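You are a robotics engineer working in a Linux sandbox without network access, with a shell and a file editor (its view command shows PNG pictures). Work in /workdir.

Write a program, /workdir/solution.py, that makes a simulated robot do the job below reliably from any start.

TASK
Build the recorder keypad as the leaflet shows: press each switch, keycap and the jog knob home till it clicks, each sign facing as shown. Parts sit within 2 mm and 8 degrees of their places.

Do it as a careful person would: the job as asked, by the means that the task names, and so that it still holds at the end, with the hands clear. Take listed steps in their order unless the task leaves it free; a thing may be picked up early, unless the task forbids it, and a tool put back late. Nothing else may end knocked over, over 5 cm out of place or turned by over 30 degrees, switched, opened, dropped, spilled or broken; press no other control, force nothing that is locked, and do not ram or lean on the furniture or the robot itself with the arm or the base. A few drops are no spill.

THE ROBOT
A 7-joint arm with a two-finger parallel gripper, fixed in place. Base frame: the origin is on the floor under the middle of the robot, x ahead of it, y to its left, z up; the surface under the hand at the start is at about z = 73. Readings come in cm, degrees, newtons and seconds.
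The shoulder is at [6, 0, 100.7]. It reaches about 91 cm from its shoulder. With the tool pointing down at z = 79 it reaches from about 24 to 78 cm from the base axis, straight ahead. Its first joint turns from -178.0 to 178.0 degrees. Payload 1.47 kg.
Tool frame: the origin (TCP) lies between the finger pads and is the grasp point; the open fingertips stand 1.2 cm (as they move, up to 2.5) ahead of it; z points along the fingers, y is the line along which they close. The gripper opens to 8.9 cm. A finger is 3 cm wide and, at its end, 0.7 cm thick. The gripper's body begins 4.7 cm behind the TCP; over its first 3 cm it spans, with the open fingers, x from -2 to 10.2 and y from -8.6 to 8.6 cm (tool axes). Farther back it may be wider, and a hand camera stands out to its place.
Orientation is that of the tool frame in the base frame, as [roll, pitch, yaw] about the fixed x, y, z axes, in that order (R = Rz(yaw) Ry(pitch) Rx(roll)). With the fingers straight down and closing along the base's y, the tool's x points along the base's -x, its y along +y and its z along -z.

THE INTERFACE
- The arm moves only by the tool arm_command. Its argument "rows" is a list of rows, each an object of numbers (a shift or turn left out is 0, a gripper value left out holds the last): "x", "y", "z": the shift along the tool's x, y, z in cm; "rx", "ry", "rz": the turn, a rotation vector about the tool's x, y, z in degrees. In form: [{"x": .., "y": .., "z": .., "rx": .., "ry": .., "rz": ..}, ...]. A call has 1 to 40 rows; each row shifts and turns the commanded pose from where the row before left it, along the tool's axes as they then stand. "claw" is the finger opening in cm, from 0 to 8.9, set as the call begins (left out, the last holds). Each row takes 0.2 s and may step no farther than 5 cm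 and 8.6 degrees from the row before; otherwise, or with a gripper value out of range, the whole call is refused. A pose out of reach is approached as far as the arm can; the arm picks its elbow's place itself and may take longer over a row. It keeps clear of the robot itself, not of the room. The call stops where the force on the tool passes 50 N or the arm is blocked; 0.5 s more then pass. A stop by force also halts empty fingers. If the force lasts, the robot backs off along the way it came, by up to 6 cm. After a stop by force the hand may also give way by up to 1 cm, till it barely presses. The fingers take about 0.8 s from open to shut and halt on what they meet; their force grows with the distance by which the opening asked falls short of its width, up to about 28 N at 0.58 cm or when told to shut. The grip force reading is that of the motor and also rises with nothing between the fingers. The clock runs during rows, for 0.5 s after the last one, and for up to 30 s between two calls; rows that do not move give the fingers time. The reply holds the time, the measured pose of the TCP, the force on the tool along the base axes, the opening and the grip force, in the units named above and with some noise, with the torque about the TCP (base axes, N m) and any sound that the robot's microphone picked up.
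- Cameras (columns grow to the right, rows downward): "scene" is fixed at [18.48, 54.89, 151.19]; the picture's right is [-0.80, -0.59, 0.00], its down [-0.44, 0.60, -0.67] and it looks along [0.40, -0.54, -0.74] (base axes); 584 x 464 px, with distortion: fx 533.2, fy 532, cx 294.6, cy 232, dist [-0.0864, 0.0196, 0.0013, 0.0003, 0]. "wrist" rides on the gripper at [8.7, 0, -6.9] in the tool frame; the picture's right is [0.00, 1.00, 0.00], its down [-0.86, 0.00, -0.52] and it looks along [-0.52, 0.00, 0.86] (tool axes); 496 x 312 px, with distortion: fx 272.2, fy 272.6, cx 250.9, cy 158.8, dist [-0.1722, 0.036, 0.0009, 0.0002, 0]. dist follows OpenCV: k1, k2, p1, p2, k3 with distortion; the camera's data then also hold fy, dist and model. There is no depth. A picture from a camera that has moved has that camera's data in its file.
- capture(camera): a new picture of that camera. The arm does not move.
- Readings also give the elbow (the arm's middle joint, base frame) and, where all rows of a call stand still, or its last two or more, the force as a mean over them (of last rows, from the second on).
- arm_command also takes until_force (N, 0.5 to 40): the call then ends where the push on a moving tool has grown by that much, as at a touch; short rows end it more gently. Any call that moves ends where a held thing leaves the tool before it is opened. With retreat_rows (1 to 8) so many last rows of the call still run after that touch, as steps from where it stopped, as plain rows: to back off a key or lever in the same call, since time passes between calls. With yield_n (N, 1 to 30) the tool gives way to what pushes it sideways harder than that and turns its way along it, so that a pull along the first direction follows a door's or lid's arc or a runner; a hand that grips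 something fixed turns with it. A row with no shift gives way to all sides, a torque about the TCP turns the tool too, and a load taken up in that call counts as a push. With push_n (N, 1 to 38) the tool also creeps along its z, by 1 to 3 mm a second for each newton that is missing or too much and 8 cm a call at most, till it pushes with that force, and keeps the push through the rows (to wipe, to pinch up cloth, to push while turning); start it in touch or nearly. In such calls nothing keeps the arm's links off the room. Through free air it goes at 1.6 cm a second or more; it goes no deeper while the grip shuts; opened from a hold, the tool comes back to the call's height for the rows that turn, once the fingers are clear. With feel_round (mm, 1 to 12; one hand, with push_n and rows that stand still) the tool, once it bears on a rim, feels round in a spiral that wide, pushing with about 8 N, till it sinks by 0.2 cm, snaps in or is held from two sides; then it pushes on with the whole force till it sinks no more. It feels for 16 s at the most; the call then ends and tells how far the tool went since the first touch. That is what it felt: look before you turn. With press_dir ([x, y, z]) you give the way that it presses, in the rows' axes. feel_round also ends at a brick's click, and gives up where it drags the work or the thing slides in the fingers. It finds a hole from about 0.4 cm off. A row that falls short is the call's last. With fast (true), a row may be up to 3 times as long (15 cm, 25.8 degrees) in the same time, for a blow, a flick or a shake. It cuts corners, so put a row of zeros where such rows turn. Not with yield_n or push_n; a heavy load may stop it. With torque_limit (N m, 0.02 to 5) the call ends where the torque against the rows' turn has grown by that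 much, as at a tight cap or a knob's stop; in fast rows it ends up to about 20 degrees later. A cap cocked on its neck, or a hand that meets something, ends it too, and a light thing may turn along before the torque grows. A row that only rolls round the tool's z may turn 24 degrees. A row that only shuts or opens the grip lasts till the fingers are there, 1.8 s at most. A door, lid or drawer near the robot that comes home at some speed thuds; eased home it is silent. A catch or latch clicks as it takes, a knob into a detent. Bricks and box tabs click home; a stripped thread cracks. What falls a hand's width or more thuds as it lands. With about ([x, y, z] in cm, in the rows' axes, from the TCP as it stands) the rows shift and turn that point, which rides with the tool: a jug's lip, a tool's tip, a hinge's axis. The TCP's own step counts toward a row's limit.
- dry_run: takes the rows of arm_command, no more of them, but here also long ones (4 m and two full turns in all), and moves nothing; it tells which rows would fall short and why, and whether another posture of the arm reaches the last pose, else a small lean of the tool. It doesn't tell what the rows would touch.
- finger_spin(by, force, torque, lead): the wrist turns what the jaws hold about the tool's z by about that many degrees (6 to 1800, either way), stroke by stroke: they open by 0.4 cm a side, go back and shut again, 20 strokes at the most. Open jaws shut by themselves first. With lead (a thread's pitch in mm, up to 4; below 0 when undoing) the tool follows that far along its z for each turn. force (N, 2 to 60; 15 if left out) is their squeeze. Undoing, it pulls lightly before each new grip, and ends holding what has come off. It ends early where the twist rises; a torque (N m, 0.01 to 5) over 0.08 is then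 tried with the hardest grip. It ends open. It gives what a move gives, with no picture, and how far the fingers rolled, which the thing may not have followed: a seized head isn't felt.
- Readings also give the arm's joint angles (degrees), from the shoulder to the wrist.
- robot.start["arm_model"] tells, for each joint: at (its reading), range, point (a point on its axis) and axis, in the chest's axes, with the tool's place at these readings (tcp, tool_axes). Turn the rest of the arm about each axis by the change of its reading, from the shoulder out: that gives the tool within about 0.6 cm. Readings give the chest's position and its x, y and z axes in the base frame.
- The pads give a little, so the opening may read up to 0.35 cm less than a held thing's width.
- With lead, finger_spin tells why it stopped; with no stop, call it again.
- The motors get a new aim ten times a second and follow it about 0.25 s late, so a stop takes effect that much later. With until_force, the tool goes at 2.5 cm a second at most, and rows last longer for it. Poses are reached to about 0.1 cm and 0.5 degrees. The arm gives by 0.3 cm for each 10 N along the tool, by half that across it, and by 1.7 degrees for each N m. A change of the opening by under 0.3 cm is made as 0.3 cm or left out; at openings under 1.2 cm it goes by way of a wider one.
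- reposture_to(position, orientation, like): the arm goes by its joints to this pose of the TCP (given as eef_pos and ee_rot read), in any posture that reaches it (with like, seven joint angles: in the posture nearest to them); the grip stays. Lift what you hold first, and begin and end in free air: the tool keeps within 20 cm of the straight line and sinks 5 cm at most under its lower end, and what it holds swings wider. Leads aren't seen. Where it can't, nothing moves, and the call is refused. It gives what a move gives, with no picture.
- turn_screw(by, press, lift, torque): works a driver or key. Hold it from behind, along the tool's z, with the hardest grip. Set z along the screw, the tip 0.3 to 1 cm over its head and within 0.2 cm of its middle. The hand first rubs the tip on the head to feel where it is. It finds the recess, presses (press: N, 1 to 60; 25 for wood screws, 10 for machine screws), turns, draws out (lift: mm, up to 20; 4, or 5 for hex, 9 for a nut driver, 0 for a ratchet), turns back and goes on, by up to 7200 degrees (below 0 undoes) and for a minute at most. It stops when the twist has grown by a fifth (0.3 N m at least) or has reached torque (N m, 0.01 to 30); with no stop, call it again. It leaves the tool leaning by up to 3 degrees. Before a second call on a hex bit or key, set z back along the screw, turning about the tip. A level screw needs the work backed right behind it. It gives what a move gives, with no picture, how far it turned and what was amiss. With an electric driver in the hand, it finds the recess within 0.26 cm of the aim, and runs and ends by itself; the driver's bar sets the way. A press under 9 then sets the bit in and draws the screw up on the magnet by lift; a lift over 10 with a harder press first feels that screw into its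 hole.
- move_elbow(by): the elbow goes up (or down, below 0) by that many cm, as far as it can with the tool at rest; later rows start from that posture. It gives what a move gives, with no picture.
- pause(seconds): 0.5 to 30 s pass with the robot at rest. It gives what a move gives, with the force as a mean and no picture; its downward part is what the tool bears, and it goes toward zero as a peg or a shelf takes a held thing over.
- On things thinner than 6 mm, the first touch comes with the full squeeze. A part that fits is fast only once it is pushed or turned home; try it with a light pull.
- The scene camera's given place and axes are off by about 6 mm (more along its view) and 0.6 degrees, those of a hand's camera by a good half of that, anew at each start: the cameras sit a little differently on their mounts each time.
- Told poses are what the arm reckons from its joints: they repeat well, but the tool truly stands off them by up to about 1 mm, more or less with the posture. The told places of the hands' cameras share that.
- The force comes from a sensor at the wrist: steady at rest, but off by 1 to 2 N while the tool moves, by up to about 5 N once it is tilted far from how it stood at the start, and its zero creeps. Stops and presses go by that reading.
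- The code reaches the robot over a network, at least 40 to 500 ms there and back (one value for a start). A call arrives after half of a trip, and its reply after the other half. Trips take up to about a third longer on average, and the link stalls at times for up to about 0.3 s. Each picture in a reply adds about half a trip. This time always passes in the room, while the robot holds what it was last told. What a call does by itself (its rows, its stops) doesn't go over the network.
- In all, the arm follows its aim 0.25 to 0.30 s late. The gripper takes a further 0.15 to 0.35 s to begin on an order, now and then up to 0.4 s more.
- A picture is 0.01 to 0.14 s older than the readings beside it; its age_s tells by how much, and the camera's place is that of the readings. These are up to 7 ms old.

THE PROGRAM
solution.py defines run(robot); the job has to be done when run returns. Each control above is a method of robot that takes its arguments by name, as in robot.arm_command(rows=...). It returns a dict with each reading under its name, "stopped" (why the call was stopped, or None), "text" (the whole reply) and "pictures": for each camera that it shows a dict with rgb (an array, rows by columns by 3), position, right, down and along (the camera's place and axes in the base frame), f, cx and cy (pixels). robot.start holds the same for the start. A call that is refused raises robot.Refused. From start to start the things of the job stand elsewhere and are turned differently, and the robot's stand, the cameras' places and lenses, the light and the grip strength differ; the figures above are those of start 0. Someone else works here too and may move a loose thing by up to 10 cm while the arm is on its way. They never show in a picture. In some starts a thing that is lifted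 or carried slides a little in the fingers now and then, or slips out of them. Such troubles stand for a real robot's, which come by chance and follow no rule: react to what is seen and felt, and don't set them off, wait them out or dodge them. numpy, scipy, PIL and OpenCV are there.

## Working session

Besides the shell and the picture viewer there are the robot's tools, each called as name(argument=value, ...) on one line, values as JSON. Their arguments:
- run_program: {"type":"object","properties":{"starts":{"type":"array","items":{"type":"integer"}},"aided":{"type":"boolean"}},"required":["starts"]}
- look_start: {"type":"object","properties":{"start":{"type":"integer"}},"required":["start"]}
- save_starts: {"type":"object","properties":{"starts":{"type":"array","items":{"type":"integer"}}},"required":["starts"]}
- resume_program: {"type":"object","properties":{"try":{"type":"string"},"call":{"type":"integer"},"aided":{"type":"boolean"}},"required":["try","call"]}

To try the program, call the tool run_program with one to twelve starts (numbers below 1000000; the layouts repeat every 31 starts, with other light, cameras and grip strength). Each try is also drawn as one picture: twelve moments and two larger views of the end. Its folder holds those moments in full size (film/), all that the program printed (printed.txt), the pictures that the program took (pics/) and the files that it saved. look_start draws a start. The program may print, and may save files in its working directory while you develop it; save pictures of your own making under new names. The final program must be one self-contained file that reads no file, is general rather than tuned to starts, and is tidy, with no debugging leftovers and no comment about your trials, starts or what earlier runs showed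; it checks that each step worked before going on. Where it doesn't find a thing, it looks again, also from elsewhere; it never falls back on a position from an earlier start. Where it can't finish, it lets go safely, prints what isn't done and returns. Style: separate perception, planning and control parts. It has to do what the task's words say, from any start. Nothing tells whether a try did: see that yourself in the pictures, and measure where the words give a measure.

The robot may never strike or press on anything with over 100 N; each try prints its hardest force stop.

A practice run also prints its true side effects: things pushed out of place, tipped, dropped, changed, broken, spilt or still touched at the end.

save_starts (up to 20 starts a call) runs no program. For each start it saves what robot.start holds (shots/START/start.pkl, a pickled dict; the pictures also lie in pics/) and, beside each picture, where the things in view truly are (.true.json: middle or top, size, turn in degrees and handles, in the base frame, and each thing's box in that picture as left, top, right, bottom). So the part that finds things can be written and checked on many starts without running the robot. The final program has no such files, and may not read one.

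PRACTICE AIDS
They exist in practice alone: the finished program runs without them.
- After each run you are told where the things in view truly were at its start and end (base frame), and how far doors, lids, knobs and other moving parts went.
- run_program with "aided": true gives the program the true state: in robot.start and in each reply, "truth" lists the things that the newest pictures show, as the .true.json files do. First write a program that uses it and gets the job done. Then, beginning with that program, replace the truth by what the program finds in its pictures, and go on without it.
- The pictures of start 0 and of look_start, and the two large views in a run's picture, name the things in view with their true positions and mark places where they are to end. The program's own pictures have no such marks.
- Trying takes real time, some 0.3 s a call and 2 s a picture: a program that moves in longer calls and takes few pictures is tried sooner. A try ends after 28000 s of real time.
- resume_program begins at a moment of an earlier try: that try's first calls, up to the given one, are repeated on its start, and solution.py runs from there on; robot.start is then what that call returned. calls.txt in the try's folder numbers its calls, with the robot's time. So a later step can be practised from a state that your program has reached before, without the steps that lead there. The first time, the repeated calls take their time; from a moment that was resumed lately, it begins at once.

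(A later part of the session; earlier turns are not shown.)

```bash
cd /workdir; cat > tmp/truth.py <<'E'
import json
def truth(i):
    T=json.load(open(f'/workdir/shots/{i}/pics/000_scene.true.json'))['things']
    W=json.load(open(f'/workdir/shots/{i}/pics/000_wrist.true.json'))['things']
    for w in W:
        if not any(w['centre']==t['centre'] for t in T): T.append(w)
    return T
if __name__=='__main__':
  other={}
  for i in range(31):
    s=f'{i}: '
    for t in truth(i):
        n=t['name']
        if not ('key' in n or 'knob' in n) or 'yaw' not in t:
            other.setdefault(n,(i,t)); continue
        n={'keypad case':'CASE','key switch':'s','jog knob':'knob'}.get(n,n.replace(' keycap',''))
        c=t['centre']
        s+=f"{n}({c[0]},{c[1]},{t.get('foot_top_z',[0])[0]},y{t.get('yaw'):.0f}"+(f",T{t['tilt']}" if t.get('tilt') else '')+') '
    if i>=7: print(s)
  for k,v in other.items():
    if 'patch' not in k: print(k,v)
E
python3 tmp/truth.py
```

```text
7: CASE(53.0,2.7,73.5,y180,T1) s(61.2,9.4,73.8,y22) s(75.1,26.7,73.0,y18) s(75.3,11.7,73.0,y141) s(74.5,20.0,73.0,y68,T90) s(73.9,-0.9,73.0,y120) s(68.1,-4.6,73.8,y-84) white(67.9,1.2,73.8,y171) blue(50.0,41.1,73.8,y77) black(45.5,43.1,73.0,y32) green(54.7,-11.9,73.8,y-147) yellow(65.5,32.0,73.8,y112) red(63.4,-10.3,73.8,y-93) knob(62.6,41.2,73.8,y-161) 
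8: CASE(59.0,12.3,73.8,y-90) s(75.5,9.0,73.0,y-166) s(70.0,-7.6,73.8,y38) s(70.3,-3.2,73.8,y-155) s(74.1,3.0,73.0,y175) s(67.9,30.6,73.8,y-92) s(60.6,-3.3,73.8,y-116) white(63.4,-9.5,73.8,y-55) blue(49.0,33.8,73.8,y112) black(64.1,35.9,73.8,y-135) green(51.5,-10.2,73.8,y8) yellow(74.6,14.5,73.0,y123) red(47.2,-6.9,73.0,y-178,T32) knob(55.4,38.6,73.8,y-45) 
9: CASE(59.0,12.3,73.8,y-90) s(73.0,30.4,73.0,y-6) s(64.4,-2.8,73.8,y-134) s(71.6,15.0,73.8,y-54) s(74.5,17.7,73.0,y-96,T90) s(74.8,2.7,73.0,y121) s(73.4,9.3,73.0,y91) white(67.9,-7.8,73.8,y-102) blue(52.3,31.9,73.8,y-12) black(47.2,35.7,73.0,y49,T24) green(50.1,-8.8,73.8,y-95) yellow(63.0,32.6,73.8,y-45) red(61.2,-10.6,73.8,y-5) knob(57.1,32.2,73.8,y80) 
10: CASE(59.0,2.3,73.8,y-90) s(66.3,22.9,73.8,y-108) s(71.9,-15.1,73.8,y-176) s(74.5,5.5,73.0,y-127) s(73.6,18.6,73.0,y165,T90) s(75.2,-0.1,73.0,y162) s(75.1,15.5,73.0,y73) white(75.0,10.1,73.0,y-76) blue(58.0,22.4,73.8,y-138) black(59.5,27.2,73.8,y83) green(51.8,-25.2,73.8,y-154) yellow(67.3,19.1,73.8,y172) red(70.7,-20.9,73.8,y-89) knob(46.3,22.2,72.8,y-109,T13) 
11: CASE(59.0,12.3,73.8,y-90) s(60.3,-3.2,73.8,y-25) s(68.2,-6.7,73.8,y34) s(74.9,3.8,72.7,y-7,T150) s(60.0,-6.8,73.8,y66) s(74.2,15.2,72.7,y-89,T150) s(65.7,32.8,73.8,y147) white(72.9,0.3,73.0,y112,T41) blue(48.4,37.6,73.8,y-94) black(58.6,37.2,73.8,y143) green(50.7,-13.1,73.8,y-148) yellow(64.3,28.6,73.8,y-169) red(51.2,-5.8,73.8,y123) knob(56.3,32.0,73.8,y-174) 
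12: CASE(59.0,-17.7,73.8,y-90) s(74.7,-14.4,73.0,y-50) s(68.6,1.5,73.8,y-153) s(74.5,-0.2,73.0,y8) s(73.8,-17.6,73.0,y92,T90) s(70.9,-2.4,73.8,y114) s(63.3,-31.3,73.8,y134) white(74.3,-31.3,73.0,y-10) blue(46.8,1.6,73.0,y-106,T90) black(63.2,7.5,73.8,y-165) green(48.4,-53.9,73.0,y13) yellow(66.7,-2.4,73.8,y-153) red(59.2,-44.9,73.8,y-16) knob(48.6,7.6,73.8,y-164) 
13: CASE(59.0,17.3,73.8,y-90) s(74.4,35.2,73.0,y169) s(70.5,33.0,73.8,y135) s(72.9,25.1,73.0,y81) s(66.6,-1.4,73.8,y175) s(73.7,-4.1,73.0,y156,T90) s(73.2,1.8,73.0,y-54) white(72.9,11.0,73.0,y-56,T23) blue(48.1,9.9,73.8,y-105) black(58.6,38.8,73.8,y-27) green(55.1,-5.1,73.8,y-132) yellow(70.1,37.1,73.8,y-19) red(66.5,-9.5,73.8,y13) knob(52.0,41.1,73.8,y114) 
14: CASE(59.0,2.3,73.8,y-90) s(68.9,15.6,73.8,y-23) s(73.1,18.2,73.0,y-116) s(74.0,0.1,73.0,y-109) s(71.3,23.0,73.8,y105) s(70.0,-12.0,73.8,y-161) s(65.3,6.6,73.8,y132) white(67.9,-16.2,73.8,y-129) blue(50.8,25.5,73.8,y140) black(59.4,23.6,73.8,y-99) green(51.5,-23.9,73.8,y42) yellow(75.0,7.2,73.0,y-21) red(62.0,-25.7,73.8,y-36) knob(56.5,28.8,73.8,y-162) 
15: CASE(64.0,12.3,73.8,y-90) s(71.1,-6.7,73.8,y40) s(70.4,16.7,73.8,y30) s(68.4,-3.0,73.8,y-163) s(73.6,29.1,73.8,y-125) s(78.9,10.6,73.0,y21) s(70.6,11.6,73.8,y173) white(77.6,-2.5,73.0,y108,T31) blue(63.5,33.9,73.8,y-24) black(59.9,35.2,73.8,y101) green(49.7,-10.6,73.0,y115) yellow(79.6,27.3,73.0,y148) red(72.7,-10.9,73.8,y-74) knob(49.3,29.9,73.0,y179) 
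16: CASE(59.0,12.3,73.8,y-90) s(74.0,6.0,73.0,y-179) s(59.8,-3.3,73.8,y-23) s(70.3,-3.4,73.8,y-146) s(65.6,15.4,73.8,y149) s(70.3,28.6,73.8,y154) s(68.5,-9.3,73.8,y137) white(74.1,-4.6,73.0,y-52) blue(44.1,27.2,73.0,y-163) black(56.9,31.3,73.8,y-143) green(52.0,-14.3,73.8,y-57) yellow(62.5,29.3,73.8,y-99) red(60.7,-12.2,73.8,y-118) knob(54.5,36.8,73.8,y180) 
17: CASE(59.0,12.3,73.8,y-90) s(76.8,14.9,72.7,y1,T30) s(75.6,32.6,72.7,y-24,T150) s(74.0,22.7,73.0,y-81) s(66.4,28.4,73.8,y132) s(65.4,9.9,73.8,y99) s(74.7,1.3,73.0,y-102) white(73.2,4.9,73.0,y29,T32) blue(44.1,0.4,73.0,y108) black(59.4,31.4,73.8,y158) green(44.6,-11.0,73.0,y17) yellow(64.4,-0.8,73.8,y-159) red(58.3,-6.4,73.8,y-55) knob(54.3,37.6,73.8,y-66) 
18: CASE(59.0,2.3,73.8,y-90) s(62.9,20.6,73.8,y-140) s(75.2,15.6,73.0,y4,T90) s(71.2,-16.4,73.8,y-88) s(68.8,-11.7,73.8,y-73) s(64.2,-14.0,73.8,y180) s(73.1,10.0,73.0,y-95) white(62.2,-18.8,73.8,y-87) blue(54.4,22.2,73.8,y-179) black(47.6,20.9,73.0,y-151,T38) green(49.4,-26.5,73.8,y63) yellow(74.4,-10.1,73.0,y-78) red(45.0,-14.8,73.0,y-79) knob(49.8,28.1,73.8,y101) 
19: CASE(59.0,2.3,73.8,y-90) s(71.4,17.7,73.8,y116) s(61.6,-11.6,73.8,y-141) s(63.2,-19.0,73.8,y12) s(75.4,3.4,73.0,y140) s(67.9,-11.4,73.8,y167) s(74.6,8.2,73.0,y32) white(74.3,-11.7,73.0,y143) blue(46.8,27.7,73.0,y113,T28) black(46.6,23.4,73.0,y100,T90) green(49.4,-36.0,73.0,y62) yellow(63.2,22.7,73.8,y-152) red(59.6,-20.0,73.8,y175) knob(54.5,26.8,73.8,y180) 
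20: CASE(64.0,12.3,73.8,y-90) s(71.5,31.9,73.8,y178) s(72.9,27.3,73.8,y-29) s(80.5,6.9,72.7,y-163,T150) s(74.8,-8.8,73.8,y1) s(72.6,-3.4,73.8,y2) s(70.3,12.7,73.8,y-57) white(68.8,-1.0,73.8,y-122) blue(52.2,38.7,73.0,y100,T40) black(62.5,30.5,73.8,y77) green(50.1,-9.6,73.0,y14) yellow(79.5,16.0,73.0,y-162) red(61.7,-15.3,73.8,y97) knob(67.2,37.1,73.8,y27) 
21: CASE(59.0,12.3,73.8,y-90) s(73.7,23.2,73.0,y-103,T90) s(75.6,32.8,72.7,y65,T150) s(74.9,6.0,72.7,y-73,T150) s(69.3,-0.9,73.8,y154) s(69.3,28.8,73.8,y131) s(76.4,19.8,73.0,y180,T90) white(74.5,-6.3,73.0,y54) blue(51.0,-0.9,73.8,y175) black(64.4,38.2,73.8,y-177) green(55.2,-17.9,73.8,y179) yellow(61.6,34.1,73.8,y71) red(67.9,-9.8,73.8,y125) knob(53.5,35.2,73.8,y-70) 
22: CASE(47.8,-1.8,72.9,y-4,T3) s(73.5,33.2,73.0,y-112) s(66.5,26.1,73.8,y63) s(74.7,3.3,73.0,y126) s(76.1,-8.0,72.7,y149,T150) s(74.8,17.4,73.0,y-41) s(66.6,-3.0,73.8,y162) white(74.5,11.1,73.0,y-118) blue(56.0,35.6,73.8,y178) black(62.0,35.8,73.8,y-82) green(51.3,-15.0,73.8,y68) yellow(74.0,21.8,73.0,y137) red(67.8,-9.9,73.8,y-149) knob(46.3,36.6,73.0,y86,T13) 
23: CASE(59.0,7.3,73.8,y-90) s(75.9,21.7,72.7,y108,T150) s(74.4,11.8,73.0,y114) s(75.1,-4.0,73.0,y-170) s(71.6,16.5,73.8,y-74) s(74.1,27.0,73.0,y-131) s(65.6,-2.3,73.8,y-173) white(62.0,-7.4,73.8,y-169) blue(44.9,28.0,73.0,y-67) black(62.0,30.8,73.8,y-82) green(51.9,-21.5,73.8,y37) yellow(70.1,26.1,73.8,y-84) red(44.2,-10.5,73.0,y-141) knob(56.3,31.9,73.8,y-75) 
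24: CASE(64.0,2.3,73.8,y-90) s(75.1,21.4,73.8,y71) s(66.6,-12.3,73.8,y165) s(73.7,-11.1,73.8,y-108) s(71.6,18.9,73.8,y105) s(65.7,22.9,73.8,y133) s(78.5,9.8,73.0,y142) white(81.0,-5.7,73.0,y135) blue(53.5,26.2,73.8,y163) black(61.3,20.9,73.8,y-69) green(54.8,-22.3,73.8,y107) yellow(80.7,-1.6,73.0,y118) red(61.8,-18.2,73.8,y71) knob(59.5,26.8,73.8,y180) 
25: CASE(59.0,12.3,73.8,y-90) s(66.9,29.1,73.8,y-147) s(74.5,19.2,73.0,y87) s(61.8,-5.1,73.8,y-95) s(73.7,5.1,73.0,y149) s(71.4,17.5,73.8,y143) s(69.5,-1.8,73.8,y41) white(61.3,-1.1,73.8,y-153) blue(45.1,30.1,73.0,y-2) black(49.0,36.3,73.8,y-73) green(53.9,-24.1,73.0,y169) yellow(71.0,31.2,73.8,y-158) red(47.5,-4.9,73.0,y153,T36) knob(63.4,38.7,73.8,y-76) 
26: CASE(59.0,12.3,73.8,y-90) s(74.7,16.6,73.0,y-45) s(66.8,-6.7,73.8,y77) s(66.4,30.2,73.8,y-13) s(76.7,23.3,73.0,y-133,T90) s(61.5,-1.0,73.8,y-34) s(73.2,2.1,73.0,y41) white(75.6,10.0,73.0,y-132) blue(50.1,0.9,73.8,y89) black(51.1,30.8,73.8,y-13) green(54.6,-18.3,73.8,y159) yellow(74.4,30.7,73.0,y141) red(63.6,-18.2,73.8,y-130) knob(44.1,32.6,73.0,y33) 
27: CASE(59.0,7.3,73.8,y-90) s(74.3,22.2,73.0,y60) s(71.7,-0.2,73.8,y117) s(64.6,20.9,73.8,y177) s(66.0,28.4,73.8,y7) s(68.1,-14.3,73.8,y-23) s(71.4,9.0,73.8,y161) white(71.8,-12.7,73.8,y-52) blue(44.8,32.8,73.0,y-60) black(62.0,30.8,73.8,y-82) green(49.2,-13.6,73.8,y34) yellow(66.1,-7.0,73.8,y13) red(59.5,-17.4,73.8,y76) knob(55.7,29.6,73.8,y-176) 
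28: CASE(59.0,12.3,73.8,y-90) s(71.1,28.2,73.8,y132) s(74.9,29.8,73.0,y-88) s(74.3,11.7,73.0,y84,T90) s(74.1,22.8,73.0,y77,T90) s(75.0,-7.1,73.0,y-92,T90) s(71.7,2.6,73.8,y133) white(68.1,-8.4,73.8,y125) blue(49.3,38.5,73.8,y-117) black(54.2,35.3,73.8,y-35) green(48.6,-20.3,73.0,y158,T38) yellow(62.5,31.9,73.8,y156) red(58.4,-14.0,73.8,y85) knob(44.4,30.2,73.0,y104) 
29: CASE(59.0,12.3,73.8,y-90) s(74.6,22.0,73.0,y-39) s(72.8,-6.1,73.0,y-85) s(65.4,9.2,73.8,y-153) s(73.0,10.3,73.0,y123) s(75.5,6.3,73.0,y34) s(65.4,24.3,73.8,y-15) white(67.2,-4.7,73.8,y-138) blue(51.3,6.1,73.8,y-5) black(63.5,34.6,73.8,y55) green(53.6,-9.3,73.8,y69) yellow(74.5,27.9,73.0,y-76) red(66.4,-13.8,73.8,y-120) knob(57.1,36.2,73.8,y99) 
30: CASE(59.0,2.3,73.8,y-90) s(64.7,11.4,73.8,y91,T90) s(65.7,19.1,73.8,y81) s(75.3,-7.0,73.0,y-140) s(65.4,15.1,73.8,y-94) s(74.4,-0.6,73.0,y-29) s(67.5,-18.6,73.8,y175) white(67.1,-12.5,73.8,y165) blue(56.1,20.7,73.8,y137) black(47.5,21.2,73.0,y-125,T30) green(51.6,-25.8,73.8,y-81) yellow(74.8,5.7,73.0,y-66) red(63.4,-28.0,73.8,y-156) knob(53.9,28.7,73.8,y39) 
blue work board (2, {'name': 'blue work board', 'centre': [60.0, 2.3, 73.4], 'size': [64.0, 24.0, 0.8], 'yaw': -90.0, 'tilt': 0, 'foot_top_z': [73.0, 73.8], 'box': [97, 167, 429, 396]})
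switch holder (2, {'name': 'switch holder', 'centre': [68.5, 2.3, 74.4], 'size': [24.0, 3.4, 1.2], 'yaw': -90.0, 'tilt': 0, 'foot_top_z': [73.8, 75.0], 'box': [197, 199, 301, 263]})
cooler swing button (8, {'name': 'cooler swing button', 'centre': [67.7, -51.9, 76.0], 'handles': [[67.7, -51.9, 76.2]], 'moves': 'slides', 'axis': [0.0, 0.0, -1.0], 'now': -0.0, 'shut_open': [0.0, 0.1], 'box': [423, 79, 436, 84]})
```

look_start(start=22)

```text
t: 0.0
eef_pos: [39.36, 31.02, 106.33]
ee_rot: [-180.0, 0.0, -180.0]
ft_force: [0.0, 0.0, 0.0]
torque: [0.0, 0.0, 0.0]
gripper_width: 8.88
finger_force: 0.1
joint angles: [42.8, -4.6, 0.1, 106.3, 0.0, 78.4, -137.1]
elbow: [8.1, 1.91, 130.31]
chest position: [-0.01, 0.02, 100.7]
chest axes: [[1.0, -0.0004, 0.0], [0.0004, 1.0, 0.0], [0.0, 0.0, 1.0]]
pictures: runs/003_start22/pics/000_scene.png, runs/003_start22/pics/000_wrist.png
```

```bash
cd /workdir; python3 -c "
import pickle, cv2, numpy as np
ims=[pickle.load(open(f'shots/{i}/start.pkl','rb'))['pictures']['scene']['rgb'][...,::-1] for i in [11,12,15,17,20,21,22,24,28]]
cv2.imwrite('tmp/m1.png',np.vstack([np.hstack(ims[i*3:i*3+3]) for i in range(3)]))
for i in range(31):
    s=pickle.load(open(f'shots/{i}/start.pkl','rb'))
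    w=s['pictures']['wrist']
    print(i,s['eef_pos'],s['pictures']['scene']['position'],round(s['pictures']['scene']['f']),np.round(w['position']-s['eef_pos'],2),w['along'],w['f'],w['rgb'].shape,w['dist'][:2],w['model'])
"
```

```text
0 [45.94, -24.68, 103.64] [ 18.48  54.89 151.19] 533 [-8.7  -0.04  6.93] [ 5.151e-01 -6.000e-04 -8.571e-01] 272.2 (312, 496, 3) [-0.1722  0.036 ] radial
1 [29.18, 34.4, 104.65] [ 25.52  64.21 145.77] 533 [-8.73  0.    6.91] [ 5.179e-01 -8.000e-04 -8.555e-01] 272.2 (312, 496, 3) [-0.1722  0.036 ] radial
2 [46.02, -4.91, 105.32] [  8.76  46.8  138.23] 492 [-8.6   0.    6.91] [ 0.5156  0.001  -0.8568] 272.2 (312, 496, 3) [-0.1722  0.036 ] radial
3 [45.1, 10.38, 100.71] [ 23.19  76.4  138.41] 534 [-8.6   0.03  6.92] [ 0.5148 -0.0012 -0.8574] 272.2 (312, 496, 3) [-0.1722  0.036 ] radial
4 [45.24, 28.38, 103.31] [ 36.14  -6.06 171.91] 558 [-8.64 -0.01  6.91] [ 0.5174 -0.0009 -0.8558] 272.2 (312, 496, 3) [-0.1722  0.036 ] radial
5 [38.18, 8.72, 106.67] [ 31.02  59.19 144.19] 513 [-8.73  0.07  6.89] [ 0.5186 -0.0012 -0.8551] 272.2 (312, 496, 3) [-0.1722  0.036 ] radial
6 [45.41, 8.98, 99.87] [ 30.37  78.03 135.95] 484 [-8.69  0.05  6.88] [ 5.155e-01 -1.000e-04 -8.569e-01] 272.2 (312, 496, 3) [-0.1722  0.036 ] radial
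7 [44.73, -11.82, 106.64] [ 22.65   8.45 171.81] 492 [-8.5   0.05  6.76] [ 5.157e-01  3.000e-04 -8.568e-01] 272.2 (312, 496, 3) [-0.1722  0.036 ] radial
8 [45.43, -28.12, 98.25] [ 20.2   51.94 151.76] 530 [-8.68  0.05  6.92] [ 0.517   0.0013 -0.856 ] 272.2 (312, 496, 3) [-0.1722  0.036 ] radial
9 [35.12, 14.0, 107.14] [  4.6   64.68 134.6 ] 564 [-8.74  0.    6.91] [ 5.175e-01  2.000e-04 -8.557e-01] 272.2 (312, 496, 3) [-0.1722  0.036 ] radial
10 [25.36, 28.96, 100.31] [ 28.15  68.21 135.7 ] 566 [-8.7   0.04  6.94] [ 0.5178  0.0012 -0.8555] 272.2 (312, 496, 3) [-0.1722  0.036 ] radial
11 [41.18, 21.1, 105.26] [ 24.66 -31.16 149.52] 480 [-8.63 -0.06  6.92] [ 5.169e-01 -4.000e-04 -8.560e-01] 272.2 (312, 496, 3) [-0.1722  0.036 ] radial
12 [22.61, -34.13, 108.08] [ 26.94  31.84 149.66] 524 [-8.68 -0.05  6.93] [ 5.159e-01  3.000e-04 -8.566e-01] 272.2 (312, 496, 3) [-0.1722  0.036 ] radial
13 [46.04, -5.02, 108.2] [ 22.08  58.5  148.64] 502 [-8.74 -0.02  6.96] [ 0.5182  0.0011 -0.8552] 272.2 (312, 496, 3) [-0.1722  0.036 ] radial
14 [46.32, -0.22, 101.91] [ 35.55  47.98 152.37] 540 [-8.7  -0.06  6.92] [ 5.172e-01 -6.000e-04 -8.558e-01] 272.2 (312, 496, 3) [-0.1722  0.036 ] radial
15 [46.11, 3.83, 98.34] [ 38.27 -10.2  163.84] 506 [-8.65  0.06  6.92] [ 0.5171 -0.0018 -0.856 ] 272.2 (312, 496, 3) [-0.1722  0.036 ] radial
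16 [36.91, 13.01, 108.27] [ 32.97 -42.54 141.43] 485 [-8.6  -0.02  6.91] [ 5.176e-01 -2.000e-04 -8.556e-01] 272.2 (312, 496, 3) [-0.1722  0.036 ] radial
17 [42.72, 1.37, 102.06] [ 24.51  68.22 139.11] 531 [-8.76 -0.03  6.91] [ 5.163e-01  3.000e-04 -8.564e-01] 272.2 (312, 496, 3) [-0.1722  0.036 ] radial
18 [45.86, 6.38, 98.31] [ 35.88 -66.41 131.26] 488 [-8.61 -0.01  6.93] [ 0.5168 -0.0009 -0.8561] 272.2 (312, 496, 3) [-0.1722  0.036 ] radial
19 [38.09, -36.85, 99.91] [ 35.82  -2.08 174.66] 497 [-8.74 -0.04  6.92] [ 5.180e-01 -7.000e-04 -8.554e-01] 272.2 (312, 496, 3) [-0.1722  0.036 ] radial
20 [37.73, 37.8, 107.86] [ 19.2  -31.41 148.7 ] 553 [-8.75  0.01  6.92] [ 0.5189  0.001  -0.8548] 272.2 (312, 496, 3) [-0.1722  0.036 ] radial
21 [36.51, 14.1, 99.56] [ 23.35  60.81 145.31] 566 [-8.61 -0.07  6.92] [ 5.182e-01 -5.000e-04 -8.552e-01] 272.2 (312, 496, 3) [-0.1722  0.036 ] radial
22 [39.36, 31.02, 106.33] [ 17.48 -50.96 133.63] 538 [-8.73  0.01  6.93] [ 0.5155 -0.0009 -0.8569] 272.2 (312, 496, 3) [-0.1722  0.036 ] radial
23 [46.24, 26.72, 99.27] [  6.3  -41.03 130.71] 521 [-8.62 -0.02  6.93] [ 0.5164  0.     -0.8563] 272.2 (312, 496, 3) [-0.1722  0.036 ] radial
24 [44.52, -29.44, 99.54] [ 45.28  63.28 135.15] 503 [-8.67 -0.02  6.94] [ 5.168e-01 -1.000e-04 -8.561e-01] 272.2 (312, 496, 3) [-0.1722  0.036 ] radial
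25 [44.01, -14.25, 99.25] [ 19.63  64.91 146.03] 534 [-8.71 -0.02  6.91] [ 0.5166  0.0014 -0.8563] 272.2 (312, 496, 3) [-0.1722  0.036 ] radial
26 [45.0, -11.04, 101.11] [ 15.74  65.36 138.49] 529 [-8.65 -0.01  6.91] [ 0.5182 -0.0013 -0.8552] 272.2 (312, 496, 3) [-0.1722  0.036 ] radial
27 [38.91, -26.17, 106.17] [ 35.12  62.   145.72] 508 [-8.74  0.01  6.92] [ 5.171e-01 -1.000e-04 -8.559e-01] 272.2 (312, 496, 3) [-0.1722  0.036 ] radial
28 [36.73, 35.98, 104.31] [ 14.49 -31.63 149.6 ] 484 [-8.72 -0.08  6.93] [ 0.5163 -0.0018 -0.8564] 272.2 (312, 496, 3) [-0.1722  0.036 ] radial
29 [44.91, -11.39, 101.71] [ 29.61  55.53 150.2 ] 566 [-8.61 -0.04  6.91] [ 0.5166 -0.0015 -0.8562] 272.2 (312, 496, 3) [-0.1722  0.036 ] radial
30 [45.27, -9.65, 101.7] [ 27.1  -64.25 134.4 ] 521 [-8.69 -0.05  6.92] [ 5.158e-01  2.000e-04 -8.567e-01] 272.2 (312, 496, 3) [-0.1722  0.036 ] radial
```

View /workdir/tmp/m1.png

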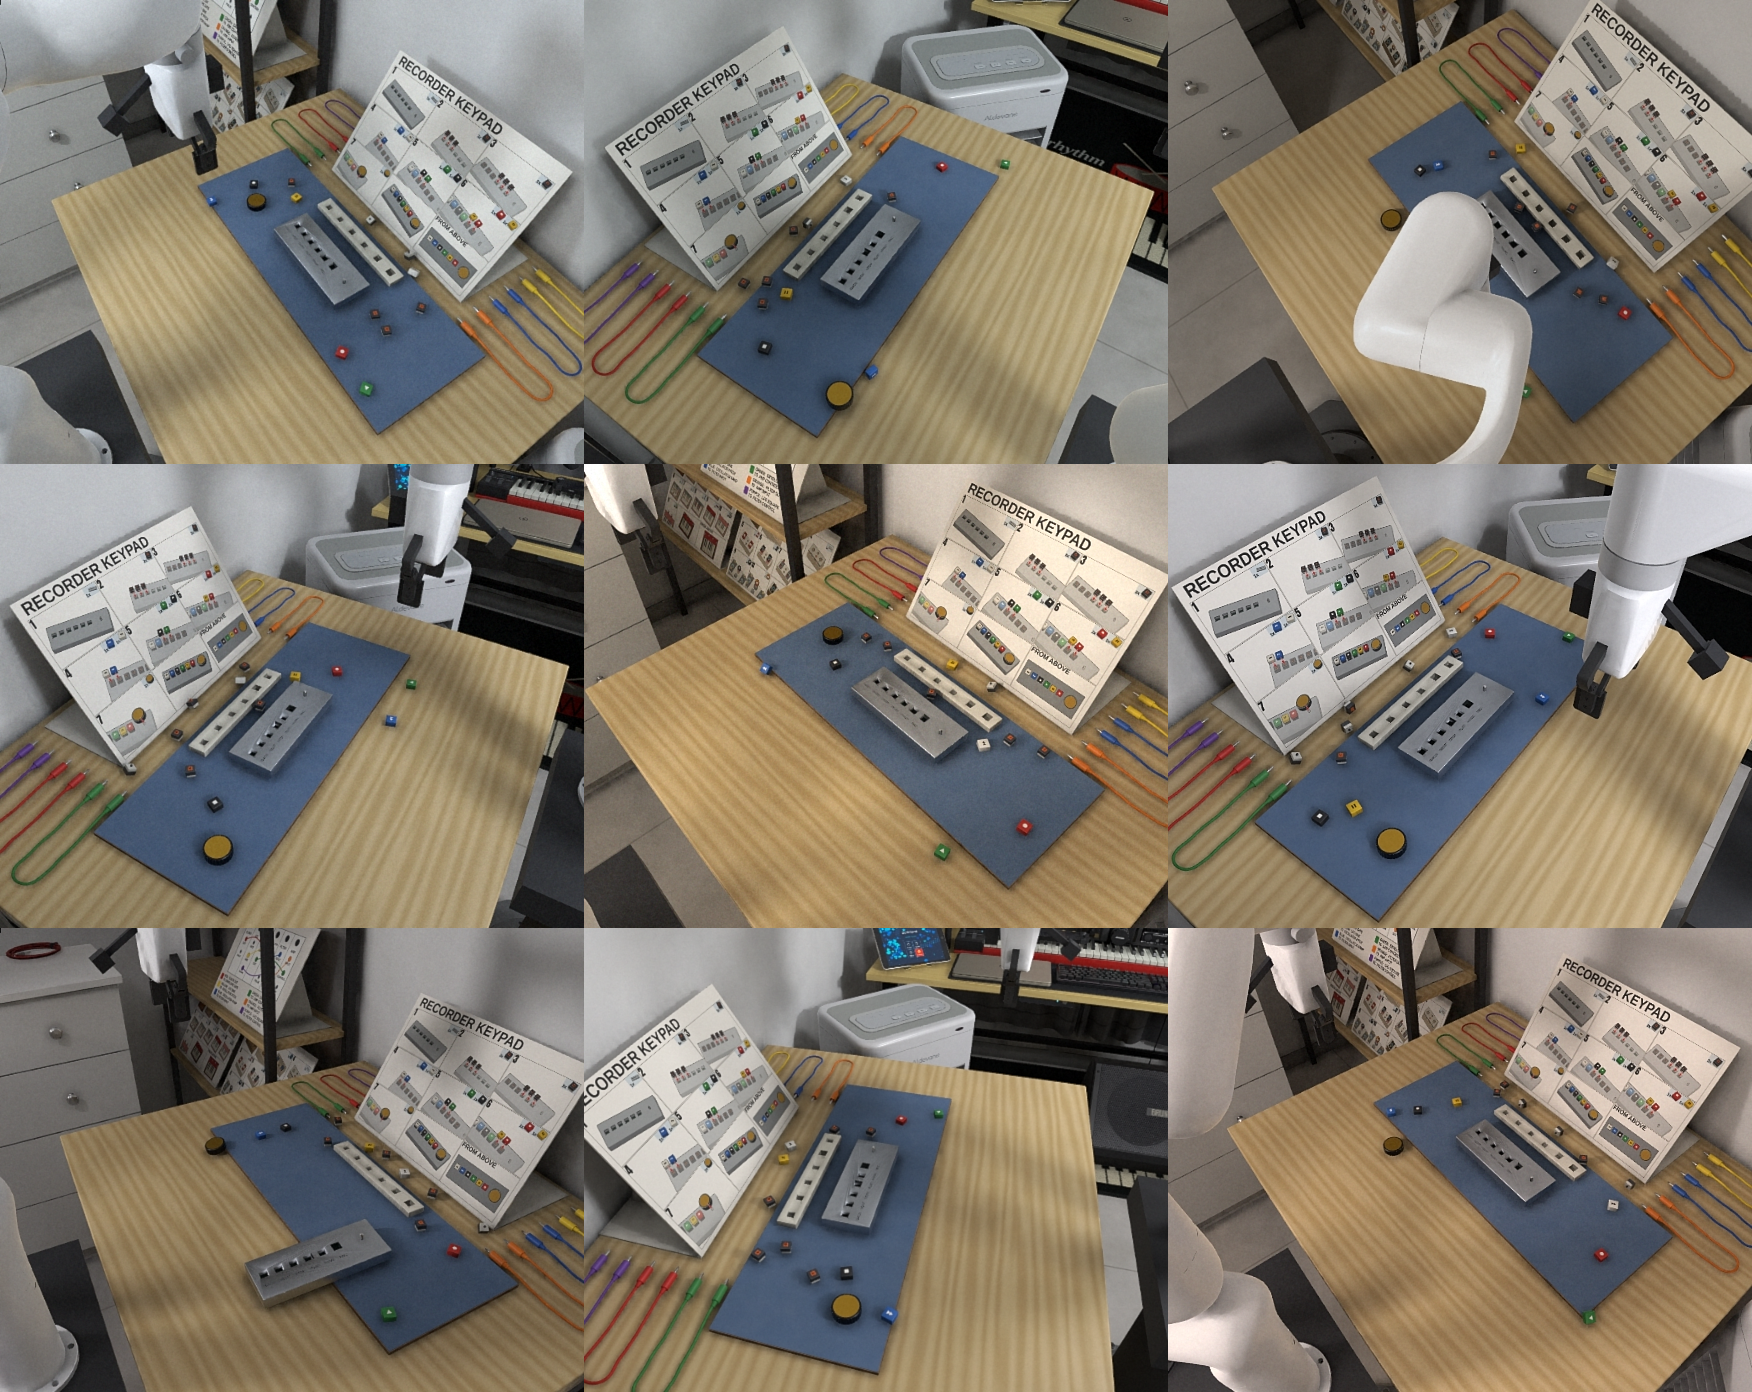

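```bash
cd /workdir; mkdir -p dev; cat > dev/base0.py <<'E'
import pickle, time, os
import numpy as np, cv2
from scipy.spatial.transform import Rotation as Rot

def rot(axis, deg):
    a = np.asarray(axis, float)
    return Rot.from_rotvec(a / np.linalg.norm(a) * np.radians(deg)).as_matrix()
X, Y, Z = np.eye(3)
def down(heading):
    """tool pointing down, camera side (tool x) toward heading"""
    return rot(Z, heading) @ np.diag([1., -1., -1.])

class Kin:
    def __init__(s, start):
        m = start['arm_model']
        s.C = np.array(start['chest axes']).T; s.c = np.array(start['chest position'])
        s.at = np.array(m['at']); s.lo, s.hi = np.array(m['range']).T
        s.pt = np.array(m['point']); s.ax = np.array(m['axis']); s.ax /= np.linalg.norm(s.ax, axis=1)[:, None]
        s.tcp = np.array(m['tcp']); s.R0 = np.array(m['tool_axes']).T
    def fk(s, q):
        R = s.C.copy(); t = s.c.copy(); P = []; A = []
        for i in range(7):
            P.append(R @ s.pt[i] + t); A.append(R @ s.ax[i])
            Ri = cv2.Rodrigues(s.ax[i] * np.radians(q[i] - s.at[i]))[0]
            t = t + R @ (s.pt[i] - Ri @ s.pt[i]); R = R @ Ri
        return R @ s.tcp + t, R @ s.R0, np.array(P), np.array(A)
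    def ik(s, p, R, q):
        q = np.array(q, float)
        for it in range(80):
            p0, R0, P, A = s.fk(q)
            e = np.r_[p - p0, 20 * cv2.Rodrigues(R @ R0.T)[0].ravel()]
            if np.linalg.norm(e) < 0.01: return q
            J = np.vstack([np.cross(A, p0 - P).T, 20 * A.T])
            d = np.degrees(J.T @ np.linalg.solve(J @ J.T + 1.0 * np.eye(6), e))
            q = np.clip(q + d * min(1, 15 / np.abs(d).max()), s.lo, s.hi)
        return None
    def natural(s, p, R):
        a = np.degrees(np.arctan2(p[1], p[0] - 6)); h = np.degrees(np.arctan2(R[1, 0], R[0, 0]))
        q = [a, 40, 0, 85, 0, 55, (a - h + 180) % 360 - 180]
        return s.ik(p, R, np.clip(q, s.lo, s.hi))

class Arm:
    def __init__(s, robot):
        s.r = robot; s.kin = Kin(robot.start); s.note(robot.start); s.n = 0
    def note(s, r):
        s.last = r
        s.p = np.array(r['eef_pos'], float); s.R = Rot.from_euler('xyz', r['ee_rot'], degrees=True).as_matrix()
        s.q = np.array(r['joint angles'])
        return r
    def rows(s, p0, R0, p, R, step=3., turn=6.):
        rv = Rot.from_matrix(R0.T @ R).as_rotvec(degrees=True)
        n = int(max(1, np.ceil(np.linalg.norm(p - p0) / step), np.ceil(np.linalg.norm(rv) / turn)))
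        out = []; Rc = R0
        for i in range(n):
            d = Rc.T @ (p - p0) / n
            out.append(dict(zip(['x', 'y', 'z', 'rx', 'ry', 'rz'], map(float, np.r_[d, rv / n]))))
            Rc = Rc @ Rot.from_rotvec(rv / n, degrees=True).as_matrix()
        return out
    def move(s, p, R=None, step=3., turn=6., **kw):
        R = s.R if R is None else R
        rows = s.rows(s.p, s.R, np.array(p, float), R, step, turn)
        for i in range(0, len(rows), 40):
            r = s.note(s.r.arm_command(rows=rows[i:i + 40], **kw))
            if r['stopped']: print('stopped', r['stopped']); break
        return r
    def claw(s, w, n=1):
        return s.note(s.r.arm_command(rows=[{'x': 0}] * n, claw=w))
    def goto(s, p, R):
        p = np.array(p, float)
        q = s.kin.natural(p, R)
        kw = {} if q is None else dict(like=[float(a) for a in q])
        r = s.note(s.r.reposture_to(position=[float(a) for a in p], orientation=[float(a) for a in Rot.from_matrix(R).as_euler('xyz', degrees=True)], **kw))
        print('goto', p.round(2), None if q is None else q.round(1), '->', s.p, s.q, r['t'])
        return r
    def snap(s, name, cam='wrist'):
        r = s.r.capture(camera=cam)
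        pickle.dump(dict(r), open(f'{name}.pkl', 'wb'))
        return r
    def look(s, target, dist, heading, tilt=0):
        R = down(heading) @ rot(Y, tilt)
        cam = np.array(target) - dist * R @ np.array([-.516, 0, .856])
        return s.goto(cam - R @ np.array([8.7, 0, -6.9]), R)
E
cat dev/base0.py > solution.py; cat >> solution.py <<'E'
def run(robot):
    print(os.getcwd(), os.listdir('.'), [a for a in dir(robot) if not a.startswith('_')])
    a = Arm(robot)
    t0=time.time()
    r = a.move(a.p + [0,0,-3]); print(r['text'], list(r['pictures']), time.time()-t0, list(r))
    r = a.snap('a0'); print(r['text'], list(r), {k:v for k,v in r['pictures']['wrist'].items() if k!='rgb'}, time.time()-t0)
    try:
        r = a.claw(3.0); print(r['text'])
    except robot.Refused as e:
        print('refused', e)
        r = a.note(robot.arm_command(rows=[{'claw':3.0}])); print(r['text'])
    a.snap('a1')
    views = [([60.9,-5.8,75],14,150,0),([64.6,-1.7,75],16,120,0),([62.9,-10.1,74.5],14,150,0),([59,4,76],17,200,0),([59,11,76],17,210,0),([48.6,30.8,75],15,180,0),([64.4,26.1,74.5],14,180,0),([45.1,2.6,73.5],14,150,0),
      ([80,-2,77],17,160,-10),([80,8,77],19,200,-10),([80,17,77],19,210,-10),([84,-2,84],19,160,-20),([84,8,84],19,200,-20),([84,17,84],19,210,-20),([88,0,91],19,160,-20),([88,12,91],19,200,-20)]
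    for i,v in enumerate(views):
        try:
            a.move([a.p[0],a.p[1],max(a.p[2],88)])
            a.look(v[0],v[1]+8,*v[2:])
            a.move(a.p+8*a.R@np.array([-.516, 0, .856]))
            if i==3: a.claw(8.9)
            a.snap(f'v{i}')
        except robot.Refused as e: print('refused',i,e)
    print(time.time()-t0)
E
```

```text
(no output)
```

run_program(starts=[0], aided=true)

```text
start 0: the program ran to its end; ended at 127 s after 69 calls; force stops 0; side effects: none; picture: runs/004_start0/film.png
truly, at the start (base frame, cm): keypad case middle [59.0, 7.3, 75.4], turned -90.0 degrees; key switch middle [73.4, 27.3, 74.0], turned -91.0 degrees; key switch middle [64.6, -1.7, 74.6], turned -170.0 degrees; key switch middle [67.6, -7.1, 74.8], turned -164.0 degrees; key switch middle [71.9, 20.9, 74.8], turned 24.0 degrees; key switch middle [71.1, -9.5, 74.8], turned 121.0 degrees; key switch middle [60.9, -5.8, 74.8], turned -1.0 degrees; white keycap middle [62.9, -10.1, 74.3], turned -83.0 degrees; blue keycap middle [45.1, 2.6, 73.5], turned 137.0 degrees; black keycap middle [44.0, 21.2, 73.5], turned 167.0 degrees; green keycap middle [51.2, -31.0, 73.5], turned 56.0 degrees; yellow keycap middle [64.4, 26.1, 74.3], turned -145.0 degrees; red keycap middle [57.2, -12.4, 74.3], turned -17.0 degrees; jog knob middle [48.6, 30.8, 74.5], turned -19.0 degrees; orange patch plug middle [73.2, -18.9, 73.6], turned 180.0 degrees; orange patch lead middle [75.3, -28.9, 73.3]
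truly, at the end (base frame, cm): keypad case middle [59.0, 7.3, 75.4], turned -90.0 degrees; key switch middle [73.4, 27.3, 74.0], turned -91.0 degrees; key switch middle [64.6, -1.7, 74.6], turned -170.0 degrees; key switch middle [67.6, -7.1, 74.8], turned -164.0 degrees; key switch middle [71.9, 20.9, 74.8], turned 24.0 degrees; key switch middle [71.1, -9.5, 74.8], turned 121.0 degrees; key switch middle [60.9, -5.8, 74.8], turned -1.0 degrees; white keycap middle [62.9, -10.1, 74.3], turned -83.0 degrees; blue keycap middle [45.1, 2.6, 73.5], turned 137.0 degrees; black keycap middle [44.0, 21.2, 73.5], turned 167.0 degrees; green keycap middle [51.2, -31.0, 73.5], turned 56.0 degrees; yellow keycap middle [64.4, 26.1, 74.3], turned -145.0 degrees; red keycap middle [57.2, -12.4, 74.3], turned -17.0 degrees; jog knob middle [48.6, 30.8, 74.5], turned -19.0 degrees; keypad leaflet middle [87.5, 7.3, 86.3], turned -90.0 degrees; switch holder middle [68.5, 7.3, 74.4], turned -90.0 degrees
: [[1.0, 0.0, 0.0], [0.0, 1.0, 0.0], [0.0, 0.0, 1.0]]
goto [58.6  -4.47 86.93] [  -4.8   17.3    0.   111.7   -0.    51.  -154.8] -> [58.62 -4.43 86.93] [  -7.    17.4    2.4  111.4   -0.8   51.4 -154.2] 10.8
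goto [62.76  1.49 88.64] [   1.5   23.     0.   100.2   -0.    56.8 -118.5] -> [62.72  1.46 88.66] [   2.7   23.    -1.4  100.2    0.7   56.8 -119. ] 15.4
goto [60.6  -8.77 86.43] [  -9.1   22.1    0.   105.6   -0.    52.3 -159.1] -> [60.57 -8.74 86.41] [ -11.    22.     2.1  105.8   -1.1   52.1 -158.4] 20.3
goto [55.05  2.56 90.5 ] [  3.    8.    0.  118.   -0.   54.1 163. ] -> [55.04  2.57 90.47] [  8.8   7.9  -6.  118.1   0.9  53.9 162.2] 30.6
goto [55.36  8.9  90.5 ] [ 10.2   9.8   0.  115.6  -0.   54.6 160.2] -> [55.36  8.77 90.46] [  7.7   9.8   2.6 115.7  -0.8  54.6 160.8] 37.5
goto [45.43 30.8  87.79] [  38.    11.8    0.   117.8   -0.    50.4 -142. ] -> [45.42 30.79 87.79] [  32.8   11.8    5.4  117.8   -1.4   50.6 -141. ] 47.8
goto [61.75 26.1  86.43] [  25.1   33.7    0.    87.3   -0.    58.9 -154.9] -> [61.69 26.15 86.44] [  24.5   33.7    0.8   87.3   -0.5   59.1 -154.5] 53.8
goto [42.8   3.93 85.43] [   6.1   -8.6    0.   146.8   -0.    41.8 -143.9] -> [42.8   3.95 85.46] [ 7.000e+00 -8.700e+00 -9.000e-01  1.469e+02 -1.000e-01  4.160e+01
 -1.439e+02] 60.6
goto [73.75  0.28 90.55] [   2.6   37.2   -1.8   77.4   -3.1   56.1 -157.3] -> [73.75  0.31 90.52] [   2.3   37.5   -1.4   76.8   -3.3   56.7 -157.3] 66.0
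goto [72.51  5.27 92.06] [  2.7  33.9   1.4  80.3   2.4  56.2 162.6] -> [72.56  5.31 92.  ] [  4.   34.1  -0.3  80.    3.2  56.4 162.4] 76.2
goto [73.1  13.02 92.06] [  8.9  37.9   1.6  73.8   2.8  58.9 158.8] -> [73.08 13.03 92.05] [  8.9  37.7   1.6  74.2   2.8  58.6 158.7] 80.7
goto [74.17  1.58 97.44] [   6.6   28.4   -4.1   83.6   -7.6   49.8 -152.7] -> [74.13  1.53 97.39] [   4.5   28.2   -1.4   83.9   -9.3   49.7 -152. ] 92.0
goto [74.17  4.42 97.44] [ -0.4  28.2   3.2  84.2   5.9  48.7 159. ] -> [74.16  4.38 97.55] [  2.2  28.   -0.2  84.2   8.2  48.9 157.4] 102.2
goto [74.94 11.77 97.44] [  4.9  32.2   3.9  77.8   6.8  51.6 154.5] -> [74.95 11.77 97.52] [  6.3  32.1   2.   77.8   7.7  51.6 154.1] 106.0
goto [ 78.17   3.58 104.44] [   7.4   39.4   -3.7   54.8   -6.4   67.8 -153.7] -> [ 78.17   3.54 104.52] [   5.2   39.     0.2   55.2   -9.    67.7 -152.6] 115.7
goto [ 78.17   8.42 104.44] [  4.   39.1   2.2  55.5   3.8  66.1 164.5] -> [ 78.16   8.47 104.5 ] [  5.   39.4   0.4  54.9   5.2  66.6 164.1] 125.4
122.21772408485413
```

```bash
cd /workdir/runs/004_start0; ls . pics | head -80; head -70 printed.txt | cut -c1-700; head -20 calls.txt | cut -c1-200
```

```text
.:
a0.pkl
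a1.pkl
calls.txt
film
film.png
pics
printed.txt
solution.py
v0.pkl
v1.pkl
v10.pkl
v11.pkl
v12.pkl
v13.pkl
v14.pkl
v15.pkl
v2.pkl
v3.pkl
v4.pkl
v5.pkl
v6.pkl
v7.pkl
v8.pkl
v9.pkl

pics:
000_scene.json
000_scene.png
000_wrist.json
000_wrist.png
002_wrist.json
002_wrist.png
004_wrist.json
004_wrist.png
009_wrist.json
009_wrist.png
014_wrist.json
014_wrist.png
018_wrist.json
018_wrist.png
025_wrist.json
025_wrist.png
030_wrist.json
030_wrist.png
036_wrist.json
036_wrist.png
041_wrist.json
041_wrist.png
046_wrist.json
046_wrist.png
051_wrist.json
051_wrist.png
056_wrist.json
056_wrist.png
061_wrist.json
061_wrist.png
066_wrist.json
066_wrist.png
071_wrist.json
071_wrist.png
075_wrist.json
075_wrist.png
081_wrist.json
081_wrist.png
086_wrist.json
086_wrist.png
/workdir/runs/004_start0 ['.link', 'solution.py', 'printed.txt', 'pics'] ['Refused', 'start']
t: 0.8
eef_pos: [45.98, -24.68, 100.69]
ee_rot: [-180.0, 0.0, -180.0]
ft_force: [0.0, -0.1, -0.1]
torque: [0.01, -0.02, 0.0]
gripper_width: 8.88
finger_force: 0.1
joint angles: [-31.3, -1.3, -0.4, 111.8, 0.0, 69.5, 148.4]
elbow: [9.89, -2.4, 130.11]
joints allow a turn about the tool's z of: [20.0, -320.0]
chest position: [-0.01, -0.01, 100.71]
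chest axes: [[1.0, 0.0, 0.0], [0.0, 1.0, 0.0], [0.0, 0.0, 1.0]] [] 0.8058435916900635 ['stopped', 'text', 't', 'eef_pos', 'ee_rot', 'ft_force', 'torque', 'gripper_width', 'finger_force', 'joint angles', 'elbow', "joints allow a turn about the tool's z of", 'chest position', 'chest axes', 'truth', 'pictures']
taken ['stopped', 'text', 'taken', 'truth', 'pictures'] {'position': array([ 37.27, -24.73, 107.57]), 'right': array([ 5.e-04,  1.e+00, -0.e+00]), 'down': array([ 8.574e-01, -3.000e-04,  5.146e-01]), 'along': array([ 5.146e-01, -3.000e-04, -8.574e-01]), 'f': 272.2, 'cx': 250.9, 'cy': 158.8, 'fy': 272.6, 'dist': array([-0.1722,  0.036 ,  0.0009,  0.0002,  0.    ]), 'model': 'radial', 'age_s': 0.046} 1.8241724967956543
t: 2.8
eef_pos: [45.94, -24.67, 100.65]
ee_rot: [-180.0, 0.0, 179.9]
ft_force: [0.4, -0.1, -0.2]
mean force: [0.12, -0.05, -0.26]
torque: [0.02, 0.05, 0.0]
gripper_width: 2.96
finger_force: 0.1
joint angles: [-31.3, -1.3, -0.4, 111.9, 0.0, 69.4, 148.4]
elbow: [9.89, -2.4, 130.11]
joints allow a turn about the tool's z of: [20.0, -320.0]
chest position: [-0.01, -0.01, 100.71]
chest axes: [[1.0, 0.0, 0.0], [0.0, 1.0, 0.0], [0.0, 0.0, 1.0]]
goto [58.6  -4.47 86.93] [  -4.8   17.3    0.   111.7   -0.    51.  -154.8] -> [58.62 -4.43 86.93] [  -7.    17.4    2.4  111.4   -0.8   51.4 -154.2] 10.8
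goto [62.76  1.49 88.64] [   1.5   23.     0.   100.2   -0.    56.8 -118.5] -> [62.72  1.46 88.66] [   2.7   23.    -1.4  100.2    0.7   56.8 -119. ] 15.4
goto [60.6  -8.77 86.43] [  -9.1   22.1    0.   105.6   -0.    52.3 -159.1] -> [60.57 -8.74 86.41] [ -11.    22.     2.1  105.8   -1.1   52.1 -158.4] 20.3
goto [55.05  2.56 90.5 ] [  3.    8.    0.  118.   -0.   54.1 163. ] -> [55.04  2.57 90.47] [  8.8   7.9  -6.  118.1   0.9  53.9 162.2] 30.6
goto [55.36  8.9  90.5 ] [ 10.2   9.8   0.  115.6  -0.   54.6 160.2] -> [55.36  8.77 90.46] [  7.7   9.8   2.6 115.7  -0.8  54.6 160.8] 37.5
goto [45.43 30.8  87.79] [  38.    11.8    0.   117.8   -0.    50.4 -142. ] -> [45.42 30.79 87.79] [  32.8   11.8    5.4  117.8   -1.4   50.6 -141. ] 47.8
goto [61.75 26.1  86.43] [  25.1   33.7    0.    87.3   -0.    58.9 -154.9] -> [61.69 26.15 86.44] [  24.5   33.7    0.8   87.3   -0.5   59.1 -154.5] 53.8
goto [42.8   3.93 85.43] [   6.1   -8.6    0.   146.8   -0.    41.8 -143.9] -> [42.8   3.95 85.46] [ 7.000e+00 -8.700e+00 -9.000e-01  1.469e+02 -1.000e-01  4.160e+01
 -1.439e+02] 60.6
goto [73.75  0.28 90.55] [   2.6   37.2   -1.8   77.4   -3.1   56.1 -157.3] -> [73.75  0.31 90.52] [   2.3   37.5   -1.4   76.8   -3.3   56.7 -157.3] 66.0
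goto [72.51  5.27 92.06] [  2.7  33.9   1.4  80.3   2.4  56.2 162.6] -> [72.56  5.31 92.  ] [  4.   34.1  -0.3  80.    3.2  56.4 162.4] 76.2
goto [73.1  13.02 92.06] [  8.9  37.9   1.6  73.8   2.8  58.9 158.8] -> [73.08 13.03 92.05] [  8.9  37.7   1.6  74.2   2.8  58.6 158.7] 80.7
goto [74.17  1.58 97.44] [   6.6   28.4   -4.1   83.6   -7.6   49.8 -152.7] -> [74.13  1.53 97.39] [   4.5   28.2   -1.4   83.9   -9.3   49.7 -152. ] 92.0
goto [74.17  4.42 97.44] [ -0.4  28.2   3.2  84.2   5.9  48.7 159. ] -> [74.16  4.38 97.55] [  2.2  28.   -0.2  84.2   8.2  48.9 157.4] 102.2
goto [74.94 11.77 97.44] [  4.9  32.2   3.9  77.8   6.8  51.6 154.5] -> [74.95 11.77 97.52] [  6.3  32.1   2.   77.8   7.7  51.6 154.1] 106.0
goto [ 78.17   3.58 104.44] [   7.4   39.4   -3.7   54.8   -6.4   67.8 -153.7] -> [ 78.17   3.54 104.52] [   5.2   39.     0.2   55.2   -9.    67.7 -152.6] 115.7
goto [ 78.17   8.42 104.44] [  4.   39.1   2.2  55.5   3.8  66.1 164.5] -> [ 78.16   8.47 104.5 ] [  5.   39.4   0.4  54.9   5.2  66.6 164.1] 125.4
122.21772408485413
1 0.8 s arm_command
2 1.0 s capture
3 2.8 s arm_command
4 3.0 s capture
5 4.0 s arm_command
6 10.8 s reposture_to
7 12.2 s arm_command
8 12.3 s capture
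9 13.8 s arm_command
10 15.4 s reposture_to
11 16.9 s arm_command
12 17.1 s capture
13 18.6 s arm_command
14 20.3 s reposture_to
15 21.8 s arm_command
16 21.9 s capture
17 23.3 s arm_command
18 30.6 s reposture_to
19 32.0 s arm_command
20 34.1 s arm_command
```

```bash
cd /workdir; cat > dev/mont.py <<'E'
import sys, pickle, cv2, numpy as np
def load(f):
    if f.endswith('.pkl'):
        r=pickle.load(open(f,'rb')); return list(r['pictures'].values())[0]['rgb'][...,::-1]
    return cv2.imread(f)
def montage(ims,cols,out,scale=1):
    ims=[cv2.resize(np.ascontiguousarray(i),None,fx=scale,fy=scale,interpolation=cv2.INTER_CUBIC) for i in ims]
    h=max(i.shape[0] for i in ims); w=max(i.shape[1] for i in ims)
    ims=[cv2.copyMakeBorder(i,0,h-i.shape[0]+2,0,w-i.shape[1]+2,cv2.BORDER_CONSTANT) for i in ims]
    while len(ims)%cols: ims.append(ims[0]*0)
    cv2.imwrite(out,np.vstack([np.hstack(ims[i:i+cols]) for i in range(0,len(ims),cols)]))
if __name__=='__main__':
    montage([load(f) for f in sys.argv[3:]],int(sys.argv[1]),'/workdir/tmp/m.png',float(sys.argv[2]))
E
cd runs/004_start0; python3 ../../dev/mont.py 2 1.8 v{0,1,2,3,4,5}.pkl
```

```text
(no output)
```

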